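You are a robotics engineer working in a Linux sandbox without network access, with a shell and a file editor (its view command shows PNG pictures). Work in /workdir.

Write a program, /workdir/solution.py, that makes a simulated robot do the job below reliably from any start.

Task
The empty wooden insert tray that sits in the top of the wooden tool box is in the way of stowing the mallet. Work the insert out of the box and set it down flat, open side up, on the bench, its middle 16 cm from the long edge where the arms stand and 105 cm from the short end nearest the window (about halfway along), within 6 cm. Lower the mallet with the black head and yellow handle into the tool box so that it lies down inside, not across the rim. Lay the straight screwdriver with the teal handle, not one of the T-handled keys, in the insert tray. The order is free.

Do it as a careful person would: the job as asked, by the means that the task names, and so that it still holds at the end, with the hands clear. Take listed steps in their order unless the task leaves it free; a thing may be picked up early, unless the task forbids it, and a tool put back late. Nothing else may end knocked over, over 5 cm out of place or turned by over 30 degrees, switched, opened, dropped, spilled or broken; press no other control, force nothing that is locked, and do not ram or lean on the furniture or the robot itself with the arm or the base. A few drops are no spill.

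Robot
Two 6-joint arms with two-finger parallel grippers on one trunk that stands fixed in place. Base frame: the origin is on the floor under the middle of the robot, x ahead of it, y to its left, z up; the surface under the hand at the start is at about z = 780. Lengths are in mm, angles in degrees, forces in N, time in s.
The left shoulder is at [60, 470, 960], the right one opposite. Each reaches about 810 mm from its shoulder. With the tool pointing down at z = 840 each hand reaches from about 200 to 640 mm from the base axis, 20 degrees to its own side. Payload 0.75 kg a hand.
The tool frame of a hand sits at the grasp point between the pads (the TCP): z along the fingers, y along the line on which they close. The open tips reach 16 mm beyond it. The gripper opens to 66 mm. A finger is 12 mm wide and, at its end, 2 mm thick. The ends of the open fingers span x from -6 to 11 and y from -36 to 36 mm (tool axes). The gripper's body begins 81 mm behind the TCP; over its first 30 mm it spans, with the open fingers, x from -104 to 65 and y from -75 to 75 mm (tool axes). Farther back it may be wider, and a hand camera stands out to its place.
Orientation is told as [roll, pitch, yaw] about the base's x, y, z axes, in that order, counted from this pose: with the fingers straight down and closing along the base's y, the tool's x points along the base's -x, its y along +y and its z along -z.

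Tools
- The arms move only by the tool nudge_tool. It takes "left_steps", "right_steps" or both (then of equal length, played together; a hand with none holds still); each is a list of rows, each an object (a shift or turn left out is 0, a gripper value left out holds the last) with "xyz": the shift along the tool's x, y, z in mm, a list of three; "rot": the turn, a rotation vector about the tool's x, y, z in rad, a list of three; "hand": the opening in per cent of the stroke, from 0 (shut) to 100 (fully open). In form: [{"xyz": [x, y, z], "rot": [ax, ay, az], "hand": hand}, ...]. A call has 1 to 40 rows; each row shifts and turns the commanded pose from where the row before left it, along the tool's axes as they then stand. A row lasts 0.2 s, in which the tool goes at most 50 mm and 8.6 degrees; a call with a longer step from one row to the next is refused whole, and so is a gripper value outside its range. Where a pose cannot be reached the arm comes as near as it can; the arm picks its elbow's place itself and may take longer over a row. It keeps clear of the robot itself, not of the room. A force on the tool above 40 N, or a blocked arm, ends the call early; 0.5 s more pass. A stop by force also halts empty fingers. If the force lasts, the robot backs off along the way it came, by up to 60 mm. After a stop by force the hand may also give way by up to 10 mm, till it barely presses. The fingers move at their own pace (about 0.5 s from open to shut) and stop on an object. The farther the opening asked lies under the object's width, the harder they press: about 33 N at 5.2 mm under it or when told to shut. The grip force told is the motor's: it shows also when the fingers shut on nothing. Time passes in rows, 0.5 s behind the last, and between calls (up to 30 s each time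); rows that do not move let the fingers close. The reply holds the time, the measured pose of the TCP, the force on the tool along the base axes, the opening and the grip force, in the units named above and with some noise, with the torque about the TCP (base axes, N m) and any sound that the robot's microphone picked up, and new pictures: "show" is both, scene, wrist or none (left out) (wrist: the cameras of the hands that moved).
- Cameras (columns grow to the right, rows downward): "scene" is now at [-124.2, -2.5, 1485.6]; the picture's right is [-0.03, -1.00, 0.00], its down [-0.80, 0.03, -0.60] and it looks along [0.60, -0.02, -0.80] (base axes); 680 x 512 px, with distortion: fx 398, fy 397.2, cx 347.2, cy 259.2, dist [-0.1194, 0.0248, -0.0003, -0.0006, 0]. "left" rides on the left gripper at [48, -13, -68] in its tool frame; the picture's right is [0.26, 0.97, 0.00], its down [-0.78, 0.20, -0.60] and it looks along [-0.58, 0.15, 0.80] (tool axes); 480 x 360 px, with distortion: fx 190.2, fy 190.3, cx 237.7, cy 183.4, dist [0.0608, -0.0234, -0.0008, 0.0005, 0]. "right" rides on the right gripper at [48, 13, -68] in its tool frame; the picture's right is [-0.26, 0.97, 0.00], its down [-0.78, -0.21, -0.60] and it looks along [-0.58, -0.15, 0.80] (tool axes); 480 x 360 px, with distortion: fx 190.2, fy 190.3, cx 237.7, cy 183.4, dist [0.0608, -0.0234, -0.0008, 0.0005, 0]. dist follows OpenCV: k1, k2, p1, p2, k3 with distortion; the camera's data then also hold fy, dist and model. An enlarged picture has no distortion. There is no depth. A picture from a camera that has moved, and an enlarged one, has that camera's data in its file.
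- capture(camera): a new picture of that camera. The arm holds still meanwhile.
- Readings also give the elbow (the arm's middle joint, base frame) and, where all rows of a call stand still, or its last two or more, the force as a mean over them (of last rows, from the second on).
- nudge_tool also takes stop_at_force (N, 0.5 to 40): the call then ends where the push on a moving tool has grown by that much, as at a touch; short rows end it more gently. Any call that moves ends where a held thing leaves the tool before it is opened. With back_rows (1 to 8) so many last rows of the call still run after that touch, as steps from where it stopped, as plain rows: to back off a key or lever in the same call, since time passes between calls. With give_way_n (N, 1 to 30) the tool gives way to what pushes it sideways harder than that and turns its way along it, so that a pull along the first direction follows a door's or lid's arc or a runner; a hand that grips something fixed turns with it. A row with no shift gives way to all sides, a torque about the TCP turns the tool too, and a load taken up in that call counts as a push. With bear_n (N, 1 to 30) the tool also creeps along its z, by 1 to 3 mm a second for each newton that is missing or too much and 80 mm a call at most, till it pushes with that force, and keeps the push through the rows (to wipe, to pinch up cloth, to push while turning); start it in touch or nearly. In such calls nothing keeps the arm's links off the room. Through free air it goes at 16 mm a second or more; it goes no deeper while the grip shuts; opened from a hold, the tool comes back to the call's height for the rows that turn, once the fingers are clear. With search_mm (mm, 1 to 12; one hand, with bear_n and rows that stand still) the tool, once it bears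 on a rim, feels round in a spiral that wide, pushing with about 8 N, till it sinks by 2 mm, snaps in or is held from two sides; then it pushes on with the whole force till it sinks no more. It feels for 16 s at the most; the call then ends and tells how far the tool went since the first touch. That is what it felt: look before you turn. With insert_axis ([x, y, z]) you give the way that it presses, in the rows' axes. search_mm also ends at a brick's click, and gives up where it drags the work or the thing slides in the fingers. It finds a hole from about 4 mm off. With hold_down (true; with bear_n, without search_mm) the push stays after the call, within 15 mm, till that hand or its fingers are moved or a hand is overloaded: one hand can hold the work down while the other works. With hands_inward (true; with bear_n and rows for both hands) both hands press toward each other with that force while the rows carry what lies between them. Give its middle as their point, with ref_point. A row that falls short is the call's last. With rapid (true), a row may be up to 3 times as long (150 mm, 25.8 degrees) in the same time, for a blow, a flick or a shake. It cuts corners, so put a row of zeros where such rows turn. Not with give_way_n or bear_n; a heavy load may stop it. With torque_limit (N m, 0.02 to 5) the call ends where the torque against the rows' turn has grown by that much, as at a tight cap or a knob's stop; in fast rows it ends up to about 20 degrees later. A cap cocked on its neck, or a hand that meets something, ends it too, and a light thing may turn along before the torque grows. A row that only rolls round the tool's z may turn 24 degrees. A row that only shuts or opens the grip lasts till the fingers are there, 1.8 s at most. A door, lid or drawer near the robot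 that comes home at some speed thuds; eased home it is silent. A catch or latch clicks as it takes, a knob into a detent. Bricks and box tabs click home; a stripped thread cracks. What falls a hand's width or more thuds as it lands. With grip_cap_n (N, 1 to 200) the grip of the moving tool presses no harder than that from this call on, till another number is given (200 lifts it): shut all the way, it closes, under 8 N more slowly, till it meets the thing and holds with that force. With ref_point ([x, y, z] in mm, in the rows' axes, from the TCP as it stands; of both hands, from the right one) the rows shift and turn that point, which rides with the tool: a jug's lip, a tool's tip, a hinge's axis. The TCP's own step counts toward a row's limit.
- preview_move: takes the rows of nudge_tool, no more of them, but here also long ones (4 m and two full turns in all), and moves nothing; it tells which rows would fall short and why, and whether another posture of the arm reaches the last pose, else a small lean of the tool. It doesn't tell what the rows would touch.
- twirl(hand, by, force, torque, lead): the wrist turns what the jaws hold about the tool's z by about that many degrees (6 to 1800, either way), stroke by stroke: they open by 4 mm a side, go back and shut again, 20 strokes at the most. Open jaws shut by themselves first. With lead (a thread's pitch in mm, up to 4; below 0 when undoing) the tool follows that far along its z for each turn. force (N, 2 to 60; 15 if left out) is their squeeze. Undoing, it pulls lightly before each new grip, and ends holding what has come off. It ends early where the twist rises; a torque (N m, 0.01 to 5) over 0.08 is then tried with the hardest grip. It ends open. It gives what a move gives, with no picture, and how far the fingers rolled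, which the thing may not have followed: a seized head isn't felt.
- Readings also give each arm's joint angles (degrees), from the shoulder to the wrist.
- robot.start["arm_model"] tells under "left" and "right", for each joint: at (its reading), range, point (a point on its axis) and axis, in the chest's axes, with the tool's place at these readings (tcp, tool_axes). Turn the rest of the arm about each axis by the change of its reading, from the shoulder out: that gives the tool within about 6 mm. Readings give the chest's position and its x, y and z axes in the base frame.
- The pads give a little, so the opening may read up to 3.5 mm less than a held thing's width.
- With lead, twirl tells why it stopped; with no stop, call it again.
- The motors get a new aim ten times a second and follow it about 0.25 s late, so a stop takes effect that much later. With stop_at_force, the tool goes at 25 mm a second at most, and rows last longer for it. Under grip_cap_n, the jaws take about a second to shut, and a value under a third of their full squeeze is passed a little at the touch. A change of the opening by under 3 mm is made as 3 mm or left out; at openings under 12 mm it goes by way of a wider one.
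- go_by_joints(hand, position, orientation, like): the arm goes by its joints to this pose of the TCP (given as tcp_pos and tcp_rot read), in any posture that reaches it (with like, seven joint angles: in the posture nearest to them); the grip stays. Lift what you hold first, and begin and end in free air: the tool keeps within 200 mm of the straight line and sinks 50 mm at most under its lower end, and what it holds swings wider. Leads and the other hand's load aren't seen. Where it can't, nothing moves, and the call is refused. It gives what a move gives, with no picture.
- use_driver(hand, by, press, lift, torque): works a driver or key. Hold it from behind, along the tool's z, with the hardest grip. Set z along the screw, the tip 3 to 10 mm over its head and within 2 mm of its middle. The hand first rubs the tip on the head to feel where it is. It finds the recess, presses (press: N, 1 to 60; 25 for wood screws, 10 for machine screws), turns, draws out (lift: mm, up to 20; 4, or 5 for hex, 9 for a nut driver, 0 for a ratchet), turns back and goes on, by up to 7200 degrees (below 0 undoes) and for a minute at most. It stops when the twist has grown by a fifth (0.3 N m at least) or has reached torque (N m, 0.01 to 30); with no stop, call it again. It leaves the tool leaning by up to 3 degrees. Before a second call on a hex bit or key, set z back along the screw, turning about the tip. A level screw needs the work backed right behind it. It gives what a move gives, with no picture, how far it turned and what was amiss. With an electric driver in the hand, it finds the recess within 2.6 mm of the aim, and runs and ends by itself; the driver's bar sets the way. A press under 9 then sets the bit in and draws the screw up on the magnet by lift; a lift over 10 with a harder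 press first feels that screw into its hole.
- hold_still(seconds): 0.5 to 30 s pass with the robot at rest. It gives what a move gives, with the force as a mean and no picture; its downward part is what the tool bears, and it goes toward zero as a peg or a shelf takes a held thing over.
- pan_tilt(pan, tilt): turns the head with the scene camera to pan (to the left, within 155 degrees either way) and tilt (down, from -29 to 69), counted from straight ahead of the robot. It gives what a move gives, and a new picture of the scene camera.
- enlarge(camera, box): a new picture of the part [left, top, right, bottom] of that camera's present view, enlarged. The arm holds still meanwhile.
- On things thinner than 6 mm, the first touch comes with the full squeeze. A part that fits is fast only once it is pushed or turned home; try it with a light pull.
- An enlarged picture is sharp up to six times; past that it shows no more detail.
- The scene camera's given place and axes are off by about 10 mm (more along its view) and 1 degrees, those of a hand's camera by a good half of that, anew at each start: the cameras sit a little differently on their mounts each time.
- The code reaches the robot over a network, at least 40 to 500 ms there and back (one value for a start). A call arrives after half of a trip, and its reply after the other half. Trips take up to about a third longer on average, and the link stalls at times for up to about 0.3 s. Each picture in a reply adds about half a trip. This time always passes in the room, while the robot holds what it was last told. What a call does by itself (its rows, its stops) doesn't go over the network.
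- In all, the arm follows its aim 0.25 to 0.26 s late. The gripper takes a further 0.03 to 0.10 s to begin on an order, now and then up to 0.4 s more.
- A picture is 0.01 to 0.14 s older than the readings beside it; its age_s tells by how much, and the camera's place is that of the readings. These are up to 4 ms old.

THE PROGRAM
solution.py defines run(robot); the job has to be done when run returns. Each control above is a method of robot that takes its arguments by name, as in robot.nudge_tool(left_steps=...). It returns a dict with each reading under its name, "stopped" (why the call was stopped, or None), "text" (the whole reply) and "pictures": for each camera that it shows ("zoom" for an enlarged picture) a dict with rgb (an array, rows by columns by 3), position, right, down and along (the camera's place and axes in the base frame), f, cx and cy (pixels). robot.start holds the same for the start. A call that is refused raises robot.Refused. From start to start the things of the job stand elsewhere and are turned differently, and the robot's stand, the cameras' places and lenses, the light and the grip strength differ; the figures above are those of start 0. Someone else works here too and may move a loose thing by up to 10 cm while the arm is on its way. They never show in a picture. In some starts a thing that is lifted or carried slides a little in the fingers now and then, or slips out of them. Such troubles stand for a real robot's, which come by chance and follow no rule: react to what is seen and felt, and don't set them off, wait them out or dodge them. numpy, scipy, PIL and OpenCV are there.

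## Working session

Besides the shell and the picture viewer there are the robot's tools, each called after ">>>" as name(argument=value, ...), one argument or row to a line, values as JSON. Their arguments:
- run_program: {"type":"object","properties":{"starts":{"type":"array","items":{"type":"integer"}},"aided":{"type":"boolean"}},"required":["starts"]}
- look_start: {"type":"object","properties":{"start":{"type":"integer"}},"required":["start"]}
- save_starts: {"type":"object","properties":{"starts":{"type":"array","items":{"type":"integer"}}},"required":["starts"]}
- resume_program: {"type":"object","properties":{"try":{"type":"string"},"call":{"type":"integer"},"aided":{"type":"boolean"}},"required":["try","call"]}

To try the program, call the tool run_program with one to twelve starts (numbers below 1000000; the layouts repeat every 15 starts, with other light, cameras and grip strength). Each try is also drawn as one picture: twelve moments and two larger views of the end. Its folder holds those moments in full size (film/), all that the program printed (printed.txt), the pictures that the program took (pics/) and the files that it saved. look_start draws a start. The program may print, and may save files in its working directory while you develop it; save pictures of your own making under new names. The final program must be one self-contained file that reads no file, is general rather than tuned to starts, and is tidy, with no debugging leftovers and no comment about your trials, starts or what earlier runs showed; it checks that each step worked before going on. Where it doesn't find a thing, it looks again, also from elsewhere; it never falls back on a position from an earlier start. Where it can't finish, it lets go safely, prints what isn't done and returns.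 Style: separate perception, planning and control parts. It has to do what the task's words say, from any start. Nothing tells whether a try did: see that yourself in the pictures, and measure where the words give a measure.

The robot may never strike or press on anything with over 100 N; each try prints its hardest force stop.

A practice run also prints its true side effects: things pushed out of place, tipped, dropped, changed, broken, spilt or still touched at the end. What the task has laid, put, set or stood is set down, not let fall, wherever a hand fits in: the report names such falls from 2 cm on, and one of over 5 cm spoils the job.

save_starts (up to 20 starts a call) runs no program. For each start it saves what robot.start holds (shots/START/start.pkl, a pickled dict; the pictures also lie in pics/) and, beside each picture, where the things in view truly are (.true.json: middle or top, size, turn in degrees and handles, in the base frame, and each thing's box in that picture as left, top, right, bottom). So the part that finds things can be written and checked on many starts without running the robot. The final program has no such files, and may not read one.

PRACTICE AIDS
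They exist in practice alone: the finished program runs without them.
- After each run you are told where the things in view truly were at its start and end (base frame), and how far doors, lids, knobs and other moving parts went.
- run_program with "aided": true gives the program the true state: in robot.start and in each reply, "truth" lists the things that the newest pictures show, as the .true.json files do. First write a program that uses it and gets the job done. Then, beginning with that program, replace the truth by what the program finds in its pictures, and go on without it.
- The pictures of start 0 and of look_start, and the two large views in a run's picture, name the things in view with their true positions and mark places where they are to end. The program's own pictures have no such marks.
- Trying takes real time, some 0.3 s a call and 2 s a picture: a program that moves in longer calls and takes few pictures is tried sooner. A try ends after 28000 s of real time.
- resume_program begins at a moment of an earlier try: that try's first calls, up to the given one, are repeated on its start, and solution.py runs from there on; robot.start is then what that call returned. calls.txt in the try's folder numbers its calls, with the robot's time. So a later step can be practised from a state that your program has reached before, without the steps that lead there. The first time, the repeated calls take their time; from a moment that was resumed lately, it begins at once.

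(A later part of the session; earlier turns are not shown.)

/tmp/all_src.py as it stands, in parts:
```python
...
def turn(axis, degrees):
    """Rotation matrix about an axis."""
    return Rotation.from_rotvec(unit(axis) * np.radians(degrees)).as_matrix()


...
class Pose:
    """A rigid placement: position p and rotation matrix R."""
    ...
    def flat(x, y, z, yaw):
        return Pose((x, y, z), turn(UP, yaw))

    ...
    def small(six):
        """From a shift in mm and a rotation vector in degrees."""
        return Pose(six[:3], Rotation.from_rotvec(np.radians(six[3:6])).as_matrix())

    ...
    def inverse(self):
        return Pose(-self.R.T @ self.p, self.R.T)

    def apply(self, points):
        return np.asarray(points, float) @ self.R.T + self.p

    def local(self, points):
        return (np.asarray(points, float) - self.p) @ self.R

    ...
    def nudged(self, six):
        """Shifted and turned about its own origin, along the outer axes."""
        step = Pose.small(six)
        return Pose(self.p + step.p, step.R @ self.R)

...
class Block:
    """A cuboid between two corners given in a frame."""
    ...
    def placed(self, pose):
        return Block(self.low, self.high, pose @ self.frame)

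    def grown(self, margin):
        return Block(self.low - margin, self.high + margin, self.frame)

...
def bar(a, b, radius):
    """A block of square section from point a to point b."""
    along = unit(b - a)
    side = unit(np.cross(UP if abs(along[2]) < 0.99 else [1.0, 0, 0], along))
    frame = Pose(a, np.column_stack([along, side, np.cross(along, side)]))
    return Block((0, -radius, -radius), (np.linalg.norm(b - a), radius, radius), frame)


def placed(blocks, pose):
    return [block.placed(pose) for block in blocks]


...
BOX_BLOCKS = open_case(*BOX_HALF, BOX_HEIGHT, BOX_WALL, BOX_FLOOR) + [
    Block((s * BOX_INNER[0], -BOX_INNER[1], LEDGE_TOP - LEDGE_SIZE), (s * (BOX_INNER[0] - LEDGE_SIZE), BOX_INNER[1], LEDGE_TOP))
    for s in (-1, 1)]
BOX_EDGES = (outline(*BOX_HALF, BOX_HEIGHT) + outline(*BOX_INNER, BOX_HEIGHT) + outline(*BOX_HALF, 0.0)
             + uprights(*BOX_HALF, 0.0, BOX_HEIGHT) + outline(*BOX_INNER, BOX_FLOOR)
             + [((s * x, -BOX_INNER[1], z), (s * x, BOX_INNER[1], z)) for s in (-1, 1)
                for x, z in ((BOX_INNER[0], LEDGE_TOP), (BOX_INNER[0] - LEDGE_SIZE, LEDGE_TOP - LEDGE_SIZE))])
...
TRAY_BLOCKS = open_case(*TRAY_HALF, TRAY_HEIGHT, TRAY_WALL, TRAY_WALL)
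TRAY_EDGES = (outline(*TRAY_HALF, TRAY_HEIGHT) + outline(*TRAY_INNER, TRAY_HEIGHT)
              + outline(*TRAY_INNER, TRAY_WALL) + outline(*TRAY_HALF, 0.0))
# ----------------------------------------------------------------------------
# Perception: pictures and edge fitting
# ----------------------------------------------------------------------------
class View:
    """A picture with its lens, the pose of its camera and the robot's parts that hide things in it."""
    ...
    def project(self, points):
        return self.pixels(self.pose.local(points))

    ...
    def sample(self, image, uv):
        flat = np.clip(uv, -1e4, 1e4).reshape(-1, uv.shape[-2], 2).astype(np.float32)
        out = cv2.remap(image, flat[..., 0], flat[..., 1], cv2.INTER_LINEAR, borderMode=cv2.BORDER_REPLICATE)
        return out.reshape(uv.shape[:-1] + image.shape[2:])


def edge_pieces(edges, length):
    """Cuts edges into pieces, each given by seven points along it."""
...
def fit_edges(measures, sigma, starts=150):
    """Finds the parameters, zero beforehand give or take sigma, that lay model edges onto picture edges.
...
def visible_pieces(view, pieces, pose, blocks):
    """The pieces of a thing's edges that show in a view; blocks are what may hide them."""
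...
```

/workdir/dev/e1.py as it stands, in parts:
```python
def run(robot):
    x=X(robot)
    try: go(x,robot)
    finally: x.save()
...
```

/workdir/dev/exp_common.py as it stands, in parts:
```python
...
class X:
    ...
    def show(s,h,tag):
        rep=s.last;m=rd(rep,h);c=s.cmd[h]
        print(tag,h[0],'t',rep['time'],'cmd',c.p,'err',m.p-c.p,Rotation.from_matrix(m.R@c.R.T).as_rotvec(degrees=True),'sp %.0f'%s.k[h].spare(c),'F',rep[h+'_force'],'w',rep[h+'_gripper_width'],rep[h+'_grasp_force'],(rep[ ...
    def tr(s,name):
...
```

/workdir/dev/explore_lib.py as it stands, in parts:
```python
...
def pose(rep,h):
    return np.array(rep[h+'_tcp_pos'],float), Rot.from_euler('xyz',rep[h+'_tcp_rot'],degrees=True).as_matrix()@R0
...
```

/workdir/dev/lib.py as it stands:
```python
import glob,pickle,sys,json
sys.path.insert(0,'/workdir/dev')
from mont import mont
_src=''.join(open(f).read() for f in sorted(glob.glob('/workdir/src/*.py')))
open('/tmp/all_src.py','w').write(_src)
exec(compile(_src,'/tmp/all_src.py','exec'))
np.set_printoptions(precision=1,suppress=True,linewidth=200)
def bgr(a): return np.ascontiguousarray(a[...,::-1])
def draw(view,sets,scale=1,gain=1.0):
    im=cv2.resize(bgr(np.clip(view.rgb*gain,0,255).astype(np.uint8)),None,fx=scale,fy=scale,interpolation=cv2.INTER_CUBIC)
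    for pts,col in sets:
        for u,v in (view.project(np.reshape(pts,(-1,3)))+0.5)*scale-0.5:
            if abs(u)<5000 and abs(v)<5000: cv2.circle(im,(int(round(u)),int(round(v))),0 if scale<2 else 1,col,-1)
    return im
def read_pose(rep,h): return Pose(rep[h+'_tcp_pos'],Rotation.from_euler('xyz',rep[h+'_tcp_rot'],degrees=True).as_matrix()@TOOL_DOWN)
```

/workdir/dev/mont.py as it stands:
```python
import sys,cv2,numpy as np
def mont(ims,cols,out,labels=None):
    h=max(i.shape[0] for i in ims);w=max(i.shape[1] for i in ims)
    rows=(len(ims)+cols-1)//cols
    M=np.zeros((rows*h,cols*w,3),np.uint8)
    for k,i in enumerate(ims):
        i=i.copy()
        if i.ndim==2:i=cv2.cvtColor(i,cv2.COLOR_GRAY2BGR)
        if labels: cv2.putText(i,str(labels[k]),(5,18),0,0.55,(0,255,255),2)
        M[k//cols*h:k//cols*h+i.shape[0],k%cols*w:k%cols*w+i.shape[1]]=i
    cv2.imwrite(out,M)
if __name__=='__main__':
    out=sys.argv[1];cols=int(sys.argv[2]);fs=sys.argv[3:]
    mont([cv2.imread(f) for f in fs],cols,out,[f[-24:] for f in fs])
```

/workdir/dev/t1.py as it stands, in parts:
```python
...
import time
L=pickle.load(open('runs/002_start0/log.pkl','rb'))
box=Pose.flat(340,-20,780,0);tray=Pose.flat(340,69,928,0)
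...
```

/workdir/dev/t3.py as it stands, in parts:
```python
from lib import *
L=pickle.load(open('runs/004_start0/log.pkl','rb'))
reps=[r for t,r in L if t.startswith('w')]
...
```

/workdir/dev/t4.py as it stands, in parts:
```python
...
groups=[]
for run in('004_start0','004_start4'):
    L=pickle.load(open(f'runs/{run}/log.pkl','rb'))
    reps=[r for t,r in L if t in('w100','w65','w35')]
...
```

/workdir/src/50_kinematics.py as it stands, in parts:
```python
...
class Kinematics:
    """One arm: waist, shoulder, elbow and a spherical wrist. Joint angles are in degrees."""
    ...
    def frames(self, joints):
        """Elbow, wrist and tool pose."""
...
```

```bash
cd /workdir; head -30 runs/005_start0/printed.txt | cut -c1-220; python3 - <<'E'
import pickle
L=pickle.load(open('runs/005_start0/log.pkl','rb'))
for t,r in L[-13:-8]: print(t,r['left_joint angles'],r['text'][-300:].replace('\n','|') if t=='turn' else '')
E
```

```text
[ 59.8  13.5  55.7  -0.1 111.4  59.7] [59.8, 13.5, 0.0, 55.6, 0.0, 111.5, 59.7]
[ 60.   16.9  50.6   0.  113.1  59.9] [60.0, 16.9, 0.0, 50.6, 0.0, 113.1, 59.9]
   truth tool tray [340.0, 69.0, 942.0] -90.0 0 [928.0, 956.0]
   truth wooden tool box [347.0, -20.0, 869.0] -90.0 0 [780.0, 958.0]
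go r t 4.0 cmd [ 300. -520. 1150.] err [-3.5 -0.2 -3.6] [ 0.8  0.3 -0.1] sp 145 F [-9.5, 2.8, -9.0] w 65.9 0.1 
hold r t 5.6 cmd [ 300. -520. 1150.] err [-3.2 -1.8 -3.3] [ 0.8  0.2 -0.1] sp 145 F [-8.4, 2.7, -7.8] w 65.9 0.1 
hold r t 9.2 cmd [ 300. -520. 1150.] err [-2.5 -2.  -2.9] [ 0.8  0.1 -0.2] sp 145 F [-5.4, 0.5, -1.7] w 65.9 0.1 
go l t 11.4 cmd [ 320.    4. 1010.] err [-1.3  1.9  6.2] [-0.   0.2  0.1] sp 70 F [-2.1, 9.1, 0.7] w 65.9 0.1 
hold l t 12.9 cmd [ 320.    4. 1010.] err [-1.   1.4  5.5] [0. 0. 0.] sp 70 F [-2.5, 10.3, 0.5] w 65.9 0.0 
hold l t 15.5 cmd [ 320.    4. 1010.] err [-0.7  0.3  5.1] [-0.3 -0.1 -0.1] sp 70 F [-1.9, 3.9, 3.2] w 65.9 0.3 
go l t 16.5 cmd [340. -26. 990.] err [-1.8  2.2  4.8] [ 0.1 -0.2 -0.1] sp 45 F [-8.0, 23.7, -6.2] w 40.0 0.1 
hold l t 18.2 cmd [340. -26. 990.] err [-0.8  1.2  5.3] [-0.  -0.2 -0.1] sp 45 F [-8.6, 21.2, -6.0] w 40.0 0.1 
go l t 19.6 cmd [340. -26. 960.] err [-1.   0.   8.1] [-0.5 -0.1  0.1] sp 55 F [0.9, -3.4, 6.6] w 40.0 0.0 
hold l t 21.3 cmd [340. -26. 960.] err [-1.1  0.1  7.2] [-0.4 -0.1  0. ] sp 55 F [0.5, -1.9, 5.3] w 40.0 0.0 
touch l t 23.6 cmd [340.  -26.  952.9] err [-0.8 -1.1  0. ] [-0.  -0.4 -0.5] sp 57 F [-2.5, 8.1, -4.3] w 40.0 0.1 stopped in row 7 (left hand): the force on the tool changed by as much
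hold l t 25.3 cmd [340.  -26.  952.9] err [-2.2  0.   2.4] [ 0.1  0.2 -0. ] sp 57 F [-4.0, 10.5, -1.3] w 40.0 0.0 
up l t 26.1 cmd [340.  -26.  954.9] err [-2.1  0.1  0.5] [ 0.2  0.2 -0.1] sp 57 F [-4.6, 12.5, -4.0] w 40.0 0.0 
shut l t 27.7 cmd [340.  -26.  954.9] err [-3.5 -1.3  1.8] [-0.4  0.4  0.4] sp 57 F [-7.2, 20.0, -0.6] w 5.8 33.6 
   truth tool tray [340.0, 72.0, 943.0] -90.0 0 [928.0, 957.0]
lift l t 29.4 cmd [340.  -26.  969.9] err [-3.1 -0.8 -3.6] [-0.3  0.4  1.2] sp 52 F [-5.7, 16.0, -8.8] w 5.8 33.0 
   truth tool tray [339.0, 72.0, 950.0] -90.0 2 [933.0, 968.0]
lift l t 31.1 cmd [340.  -26.  984.9] err [-2.9 -0.7 -5.8] [0.1 0.5 1.2] sp 47 F [-6.1, 17.7, -10.1] w 5.8 32.3 
   truth tool tray [340.0, 73.0, 963.0] -90.0 1 [947.0, 980.0]
lift l t 32.8 cmd [340.  -26.  999.9] err [-2.5 -0.9 -5.6] [0.6 0.4 0.5] sp 42 F [-6.5, 18.6, -9.9] w 5.8 33.2 
   truth tool tray [342.0, 72.0, 980.0] -91.0 1 [965.0, 996.0]
lift l t 34.5 cmd [ 340.   -26.  1014.9] err [-2.5 -1.  -2.1] [0.4 0.3 0.6] sp 36 F [-6.5, 21.6, -10.7] w 5.8 33.1 
   truth tool tray [342.0, 73.0, 999.0] -91.0 1 [984.0, 1014.0]
left l t 37.4 cmd [ 340.    74.  1034.9] err [ -1.9  -3.3 -13.5] [1.4 1.1 0.8] sp 111 F [8.6, -21.3, 0.2] w 5.8 33.2 
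   truth tool tray [342.0, 171.0, 1009.0] -91.0 1 [993.0, 1024.0]
   truth wooden tool box [347.0, -18.0, 869.0] -90.0 0 [780.0, 958.0]
lift [71.2, 36.9, 0.0, 50.0, -31.2, 83.3, 72.6] 
left [66.9, 16.5, 0.0, 81.1, -31.2, 73.0, 74.0] 
hold [66.9, 16.4, 0.0, 81.3, -31.2, 72.9, 74.0] 
turn [41.2, 28.9, 0.0, 58.8, -26.1, 112.6, 125.1] rce: 0.1|right_joint angles: [-13.1, -19.3, 0.0, 93.0, 0.9, 106.6, -12.7]|right_elbow: [18.1, -459.8, 1263.0]|left joints allow a turn about the tool's z of: [300.0, -50.0]|chest position: [0.1, -0.1, 959.9]|chest axes: [[1.0, 0.0, 0.0], [0.0, 1.0, 0.0], [0.0, 0.0, 1.0]]|head pan, tilt: [-1.8, 53.3]
turn [14.7, 15.1, 0.0, 82.9, -2.0, 116.5, 175.7] force: 0.0|right_joint angles: [-13.1, -19.3, 0.0, 93.0, 0.9, 106.6, -12.7]|right_elbow: [18.1, -459.8, 1263.0]|left joints allow a turn about the tool's z of: [350.0, 0.0]|chest position: [0.1, -0.1, 959.9]|chest axes: [[1.0, 0.0, 0.0], [0.0, 1.0, 0.0], [0.0, 0.0, 1.0]]|head pan, tilt: [-1.8, 53.3]
```

View /workdir/runs/005_start0/film.png

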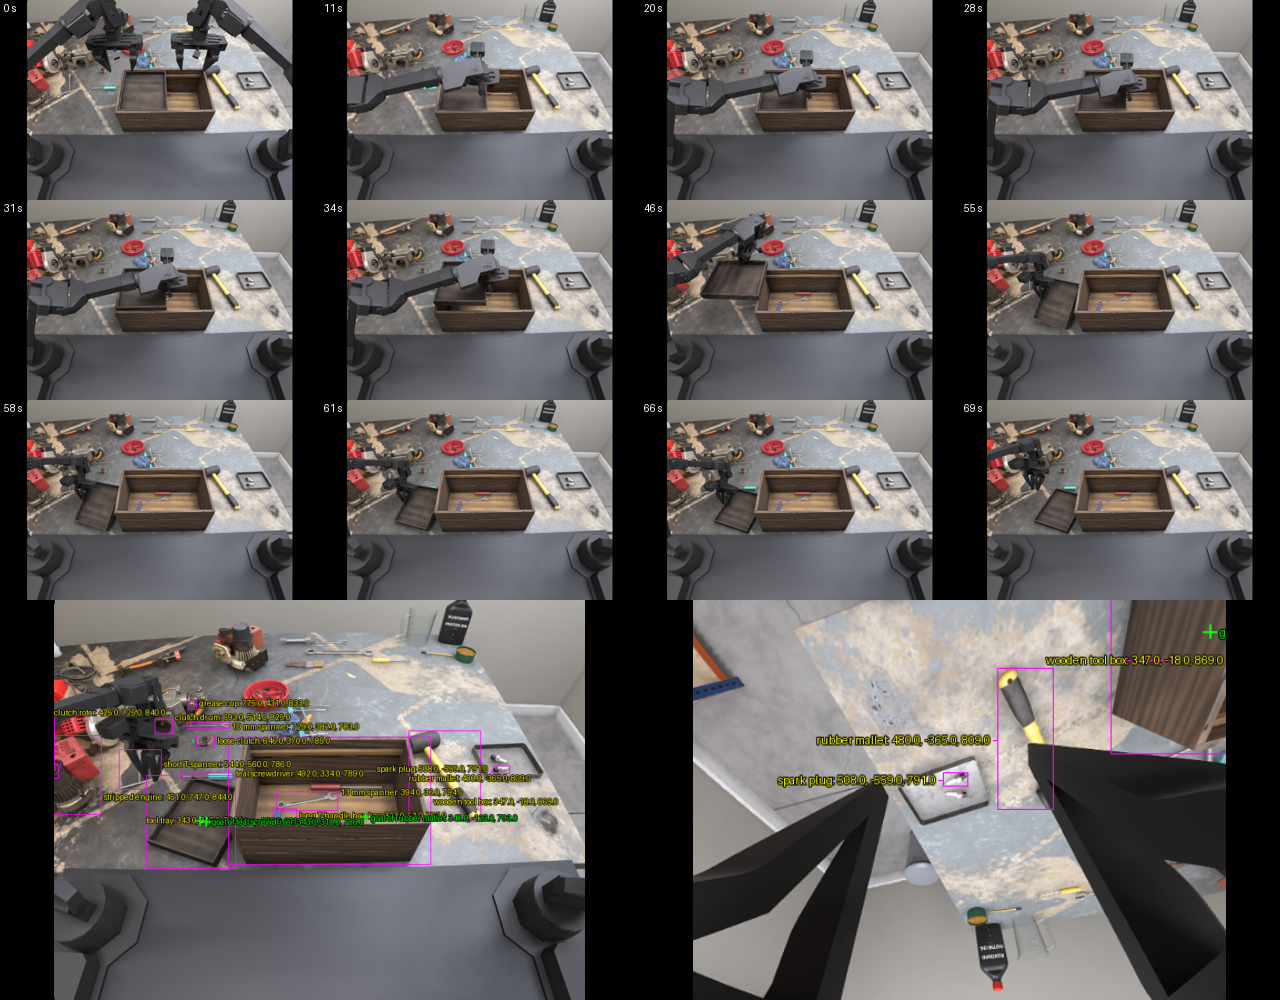

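```bash
cd /workdir; cat > src/25_robot_shape.py <<'E'
# The hand in its tool frame, and the stand in the base frame.
TIP = 17.0
STROKE = 66.0
PALM_BLOCKS = [Block((-28, -75, -116), (26, 75, -81)), Block((-104, -26, -140), (-25, 26, -81)),
               Block((25, -30, -111), (67, 30, -62)), Block((-40, -34, -225), (26, 34, -116))]
STAND_BLOCKS = [Block((-200, -620, 700), (170, 620, 835))] + [
    Block((-30, s * 380, 835), (150, s * 560, 985)) for s in (-1, 1)]


def finger_blocks(opening):
    steps = ((TIP, 2, -5, 11, 7), (2, -14, -8, 15, 14), (-14, -32, -11, 20, 23), (-32, -81, -18, 30, 42))
    return [Block((x0, s * opening / 2, z0), (x1, s * (opening / 2 + thick), z1))
            for s in (-1, 1) for z0, z1, x0, x1, thick in steps]


E
cat > dev/t5.py <<'E'
from lib import *
def wire(im,v,blocks,col):
    for b in blocks:
        c=np.array(list(itertools.product(*zip(b.low,b.high))));P=b.frame.apply(c)
        for i in range(8):
            for j in range(i):
                if (c[i]!=c[j]).sum()==1:
                    uv=(v.project(np.linspace(P[i],P[j],12))+.5)*S-.5
                    if (v.pose.local(np.linspace(P[i],P[j],12))[:,2]>5).all(): cv2.polylines(im,[np.round(uv).astype(np.int32)],False,col,1)
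L=pickle.load(open('runs/002_start0/log.pkl','rb'));S=2;ims=[]
for k in (5,10,11):
    rep=L[k][1];v=View(rep['pictures']['scene']);v.pose=v.told@Pose.small(np.array([-6,-14.3,23.4,-1.25,.1,-.7]))
    im=draw(v,[],S,1.5)
    for h in('left','right'):
        T=read_pose(rep,h);K=Kinematics(L[0][1],h);e,w,_=K.frames(np.array(rep[h+'_joint angles'])[K.JOINTS])
        wire(im,v,placed(PALM_BLOCKS+finger_blocks(66),T),(0,255,0));wire(im,v,[bar(e,w,32),bar(K.shoulder,e,32)],(0,200,255))
    wire(im,v,STAND_BLOCKS,(255,0,255))
    ims.append(im[:900,600:] if k==5 else im[:900,:860])
mont(ims,3,'view/a.png')
E
python3 dev/t5.py
cat > dev/t6.py <<'E'
from lib import *
mount={'left':np.array([-2.8,-4.5,-6.3,0,0,0]),'right':np.array([-1.7,-.2,.8,0,0,0])}
for run in('002_start0','003_start0','004_start0','005_start0'):
  L=pickle.load(open(f'runs/{run}/log.pkl','rb'));T={}
  for tag,rep in L:
    for t in rep.get('truth',[]):
        if 'centre' in t:T[t['name']]=t
    for h,p in rep.get('pictures',{}).items():
        if h not in('left','right') or (tag=='start' and run!='002_start0'):continue
        b=T['wooden tool box'];t=T['tool tray']
        box=Pose.flat(*b['centre'][:2],780,b['yaw']+90)@Pose((-7,0,0));tray=Pose.flat(*t['centre'][:2],t['centre'][2]-14,t['yaw']+90)
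        blocks=placed(BOX_BLOCKS,box)+placed(TRAY_BLOCKS,tray)
        pieces=np.concatenate([box.apply(edge_pieces(BOX_EDGES,30))]+([tray.apply(edge_pieces(TRAY_EDGES,30))] if t['centre'][2]==942 else []))
        Tp=read_pose(rep,h);v=View(p,placed([b.grown(3) for b in finger_blocks(rep[h+'_gripper_width'])],Tp))
        rel=(Tp.inverse()@v.told).nudged(mount[h]);v.pose=Tp@rel
        vis=visible_pieces(v,pieces,Pose(),blocks)
        if len(vis)<25 or rep[h+'_grasp_force']>30 and h=='left': continue
        x,sc,cov=fit_edges([(v,lambda x:(Tp@Pose.small(x)@rel).local(vis))],[4,4,4,2.5,2.5,2.5],300)
        print(run[:3],tag,h,len(vis),'tool',x,'base',Tp.R@x[:3],Tp.R@x[3:],round(sc,2),np.sqrt(np.diag(cov)),np.array(rep[h+'_joint angles'])[[0,1,3,4,5,6]].round())
E
python3 dev/t6.py | sort -k3,3 -s
```

```text
002 start left 101 tool [-0.5  1.7 -2.4 -0.3  2.   2.6] base [0.5 1.7 2.4] [ 0.3  2.1 -2.6] 0.86 [1.1 0.8 0.9 0.2 0.3 0.1] [ 60.  14.  56.   0. 112.  60.]
002 go left 52 tool [-1.2  2.1 -1.9 -0.2  2.   2.7] base [1.2 2.1 1.9] [ 0.2  2.  -2.6] 0.88 [2.7 0.8 0.6 0.2 0.6 0.3] [ 56.  38.  25.  -0. 118.  55.]
002 go left 81 tool [ 5.2  1.6 -1.8  0.8  0.6  2.5] base [1.6 5.2 1.9] [ 0.6  0.9 -2.5] 0.81 [0.8 1.3 0.4 0.4 0.1 0.1] [ 56.  39.  26.  -0. 117. -34.]
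002 go left 64 tool [ 4.4 -4.1 -1.6 -0.3 -0.1  2.6] base [4.4 4.1 1.6] [-0.3  0.1 -2.6] 0.89 [1.2 0.6 0.5 0.2 0.3 0.2] [  56.   39.   24.   -0.  118. -124.]
002 start right 90 tool [ 5.1  5.2 -2.6 -1.8  1.5 -0.1] base [-5.   5.2  2.6] [1.8 1.5 0.1] 0.81 [0.9 1.2 0.8 0.3 0.2 0.1] [ 60.  17.  51.   0. 113.  60.]Traceback (most recent call last):
  File "/workdir/dev/t6.py", line 4, in <module>
    L=pickle.load(open(f'runs/{run}/log.pkl','rb'));T={}
                  ~~~~^^^^^^^^^^^^^^^^^^^^^^^^^^^^
FileNotFoundError: [Errno 2] No such file or directory: 'runs/003_start0/log.pkl'
```

View /workdir/view/a.png

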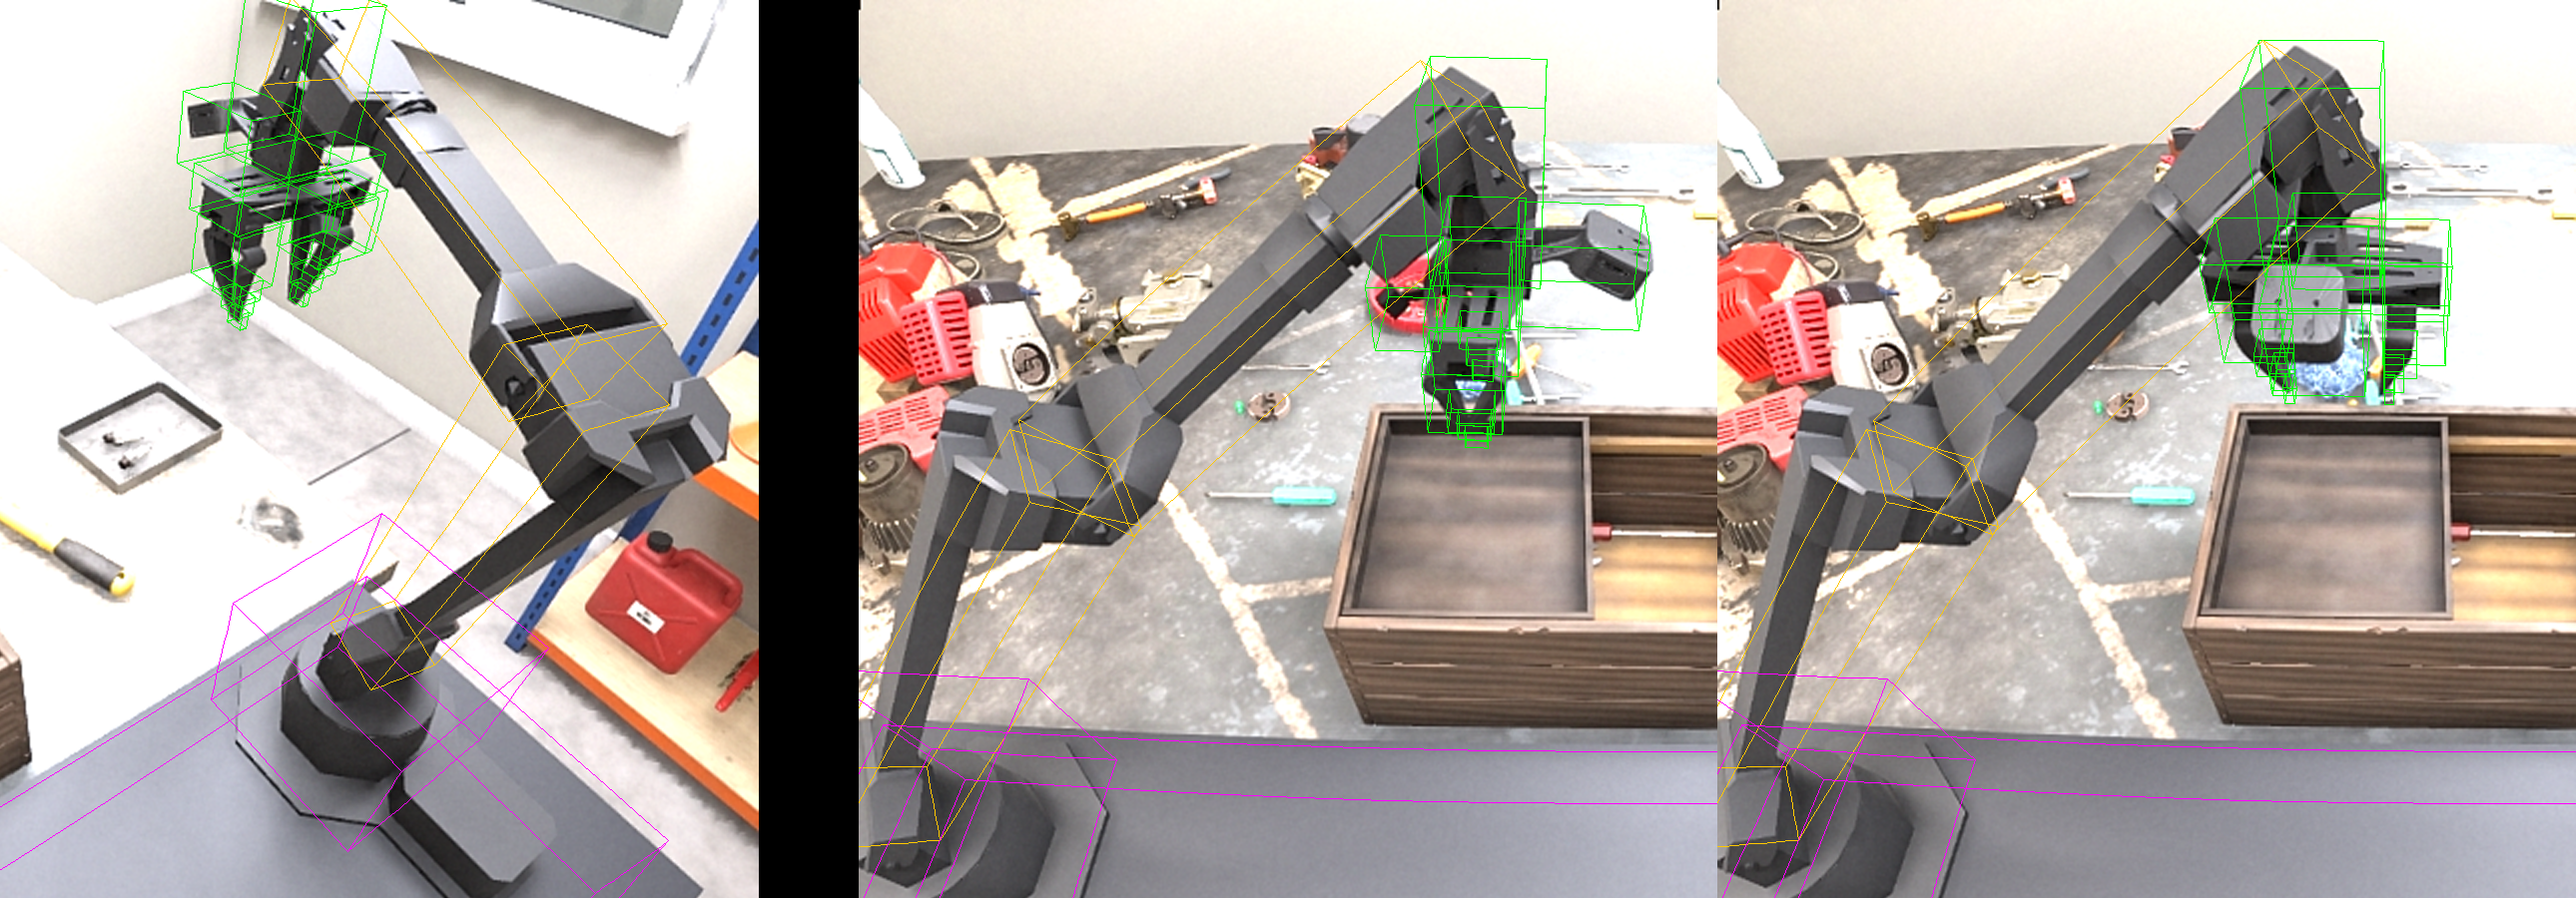

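```bash
cd /workdir; sed -i "s/'003_start0',//" dev/t6.py; python3 dev/t6.py | sort -k3,3 -s | cut -c1-190
python3 - <<'E'
import sys;sys.path.insert(0,'dev')
from lib import *
L=pickle.load(open('runs/005_start0/log.pkl','rb'))
ims=[];lab=[]
for i,(t,r) in enumerate(L):
    if 'left' in r.get('pictures',{}) and i in(7,9,11,14,18,19,21,22,28,29,30): ims.append(bgr(r['pictures']['left']['rgb']));lab.append(f'{i}{t}')
mont(ims[:8],4,'view/a.png',lab)
E
```

```text
002 start left 101 tool [-0.5  1.7 -2.4 -0.3  2.   2.6] base [0.5 1.7 2.4] [ 0.3  2.1 -2.6] 0.86 [1.1 0.8 0.9 0.2 0.3 0.1] [ 60.  14.  56.   0. 112.  60.]
002 go left 52 tool [-1.2  2.1 -1.9 -0.2  2.   2.7] base [1.2 2.1 1.9] [ 0.2  2.  -2.6] 0.88 [2.7 0.8 0.6 0.2 0.6 0.3] [ 56.  38.  25.  -0. 118.  55.]
002 go left 81 tool [ 5.2  1.6 -1.8  0.8  0.6  2.5] base [1.6 5.2 1.9] [ 0.6  0.9 -2.5] 0.81 [0.8 1.3 0.4 0.4 0.1 0.1] [ 56.  39.  26.  -0. 117. -34.]
002 go left 64 tool [ 4.4 -4.1 -1.6 -0.3 -0.1  2.6] base [4.4 4.1 1.6] [-0.3  0.1 -2.6] 0.89 [1.2 0.6 0.5 0.2 0.3 0.2] [  56.   39.   24.   -0.  118. -124.]
005 go left 25 tool [-0.2  3.4  0.8 -0.5  2.   2. ] base [ 0.6  3.4 -0.5] [ 1.5  2.  -1.4] 0.87 [3.2 0.5 2.1 0.5 0.8 0.4] [ 71.  35.  56. -32.  78.  75.]
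005 go left 28 tool [ 0.8  1.9 -1.3 -1.2  1.4  2.2] base [-1.4  1.9  0.6] [ 2.2  1.4 -1.2] 0.89 [2.8 0.4 1.1 0.2 0.8 0.3] [ 71.  36.  60. -32.  74.  78.]
005 touch left 29 tool [-0.1  1.7 -0.3 -1.1  1.8  2. ] base [-0.   1.7  0.3] [ 2.1  1.7 -1. ] 0.88 [2.1 0.3 0.9 0.2 0.6 0.2] [ 71.  37.  62. -33.  72.  78.]
002 start right 90 tool [ 5.1  5.2 -2.6 -1.8  1.5 -0.1] base [-5.   5.2  2.6] [1.8 1.5 0.1] 0.81 [0.9 1.2 0.8 0.3 0.2 0.1] [ 60.  17.  51.   0. 113.  60.]
```

View /workdir/view/a.png

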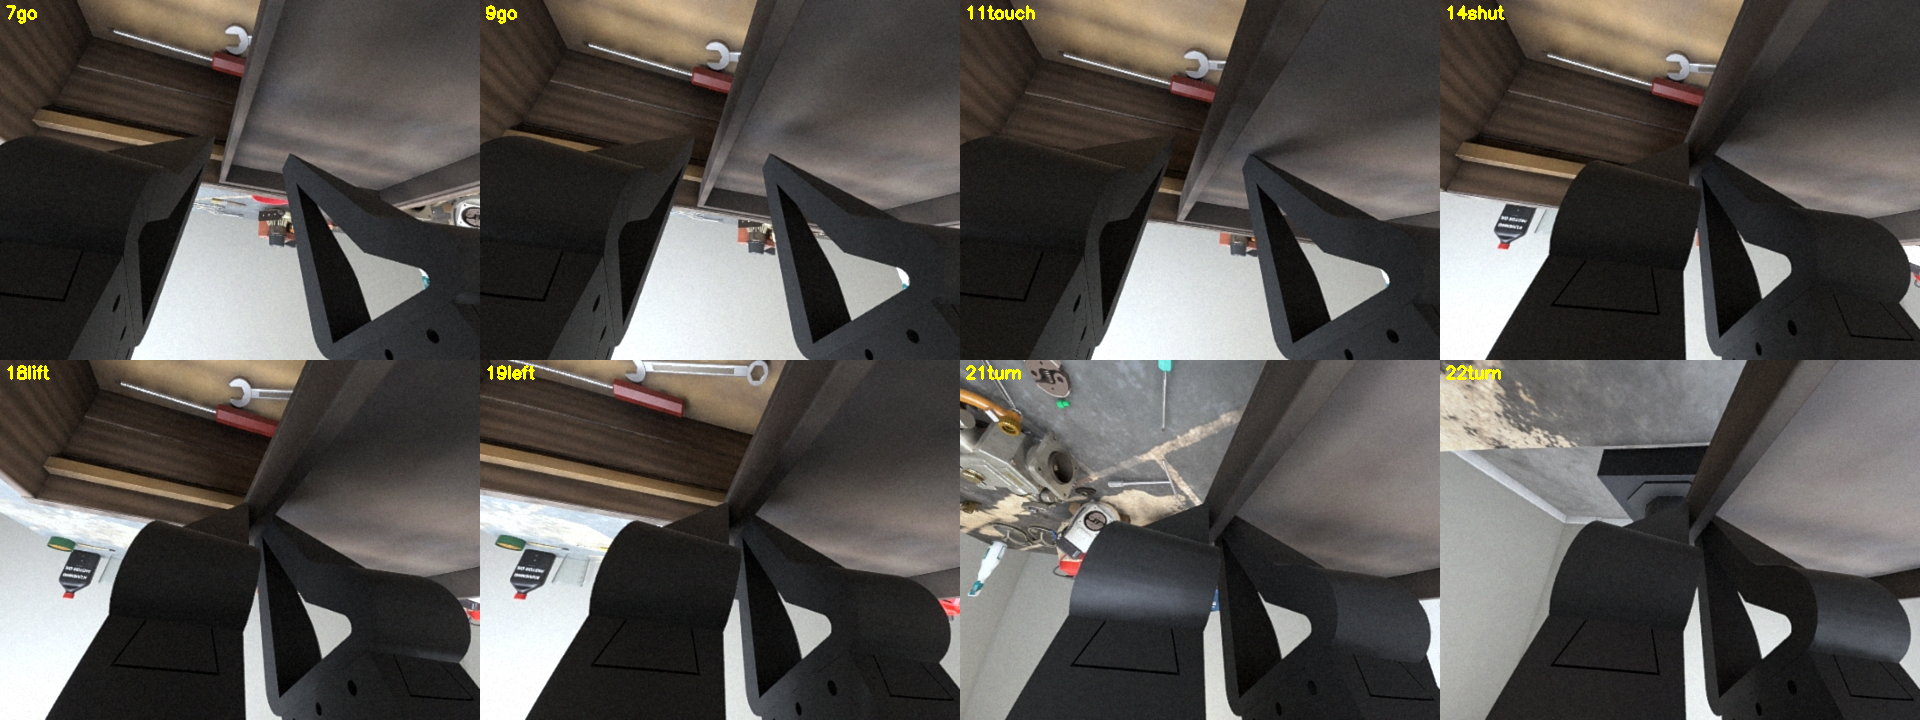

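```bash
cd /workdir; cat > dev/t7.py <<'E'
from lib import *
def ortho(v,frame,xr,yr,res):
    X,Y=np.meshgrid(np.arange(*xr,res),np.arange(yr[1],yr[0],-res));P=frame.apply(np.stack([X,Y,0*X],-1))
    im=bgr(v.sample(v.rgb,v.project(P)))
    for x in range(xr[0],xr[1],10):
        u=int((x-xr[0])/res);cv2.line(im,(u,0),(u,14 if x%50==0 else 6),(0,0,255),1)
        if x%50==0: cv2.putText(im,str(x),(u-8,28),0,.45,(0,0,255),1)
    for y in range(yr[0],yr[1],10):
        u=int((yr[1]-y)/res);cv2.line(im,(0,u),(14 if y%50==0 else 6,u),(0,0,255),1)
    return im
L=pickle.load(open('runs/002_start0/log.pkl','rb'))
rep=L[12][1];v=View(rep['pictures']['right']);T=read_pose(rep,'right')
v.pose=T@Pose.small(np.array([5.1,5.2,-2.6,-1.8,1.5,-.1]))@(T.inverse()@v.told).nudged(np.array([-1.7,-.2,.8,0,0,0]))
m=Pose.flat(480,-365,809,200)@Pose((-130.5,0,0),turn([0,1,0],3.5))
a=ortho(v,m,(-60,320),(-70,70),.33)
rep=L[5][1];v=View(rep['pictures']['scene']);v.pose=v.told@Pose.small(np.array([-6,-14.3,23.4,-1.25,.1,-.7]))
b=ortho(v,m,(-60,320),(-70,70),.33)
v=View(L[4][1]['pictures']['zoom']);v.pose=v.told@Pose.small(np.array([-4.2,-12.9,23.6,-1.1,0,-.7]))
c=ortho(v,Pose.flat(740,30,787,0),(-150,150),(-70,70),.33)
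L=pickle.load(open('runs/004_start0/log.pkl','rb'));rep=L[8][1];T=read_pose(rep,'left');v=View(L[9][1]['pictures']['zoom'])
v.pose=T@Pose.small(np.array([-.5,1.7,-2.4,-.3,2,2.6]))@(T.inverse()@v.told).nudged(np.array([-2.8,-4.5,-6.3,0,0,0]))
v2=View(rep['pictures']['left']);v2.pose=v.pose
d=ortho(v2,Pose.flat(492,334,789,89),(-150,150),(-70,70),.33)
mont([a,c,b,d],2,'view/a.png')
E
python3 dev/t7.py
```

```text
(no output)
```

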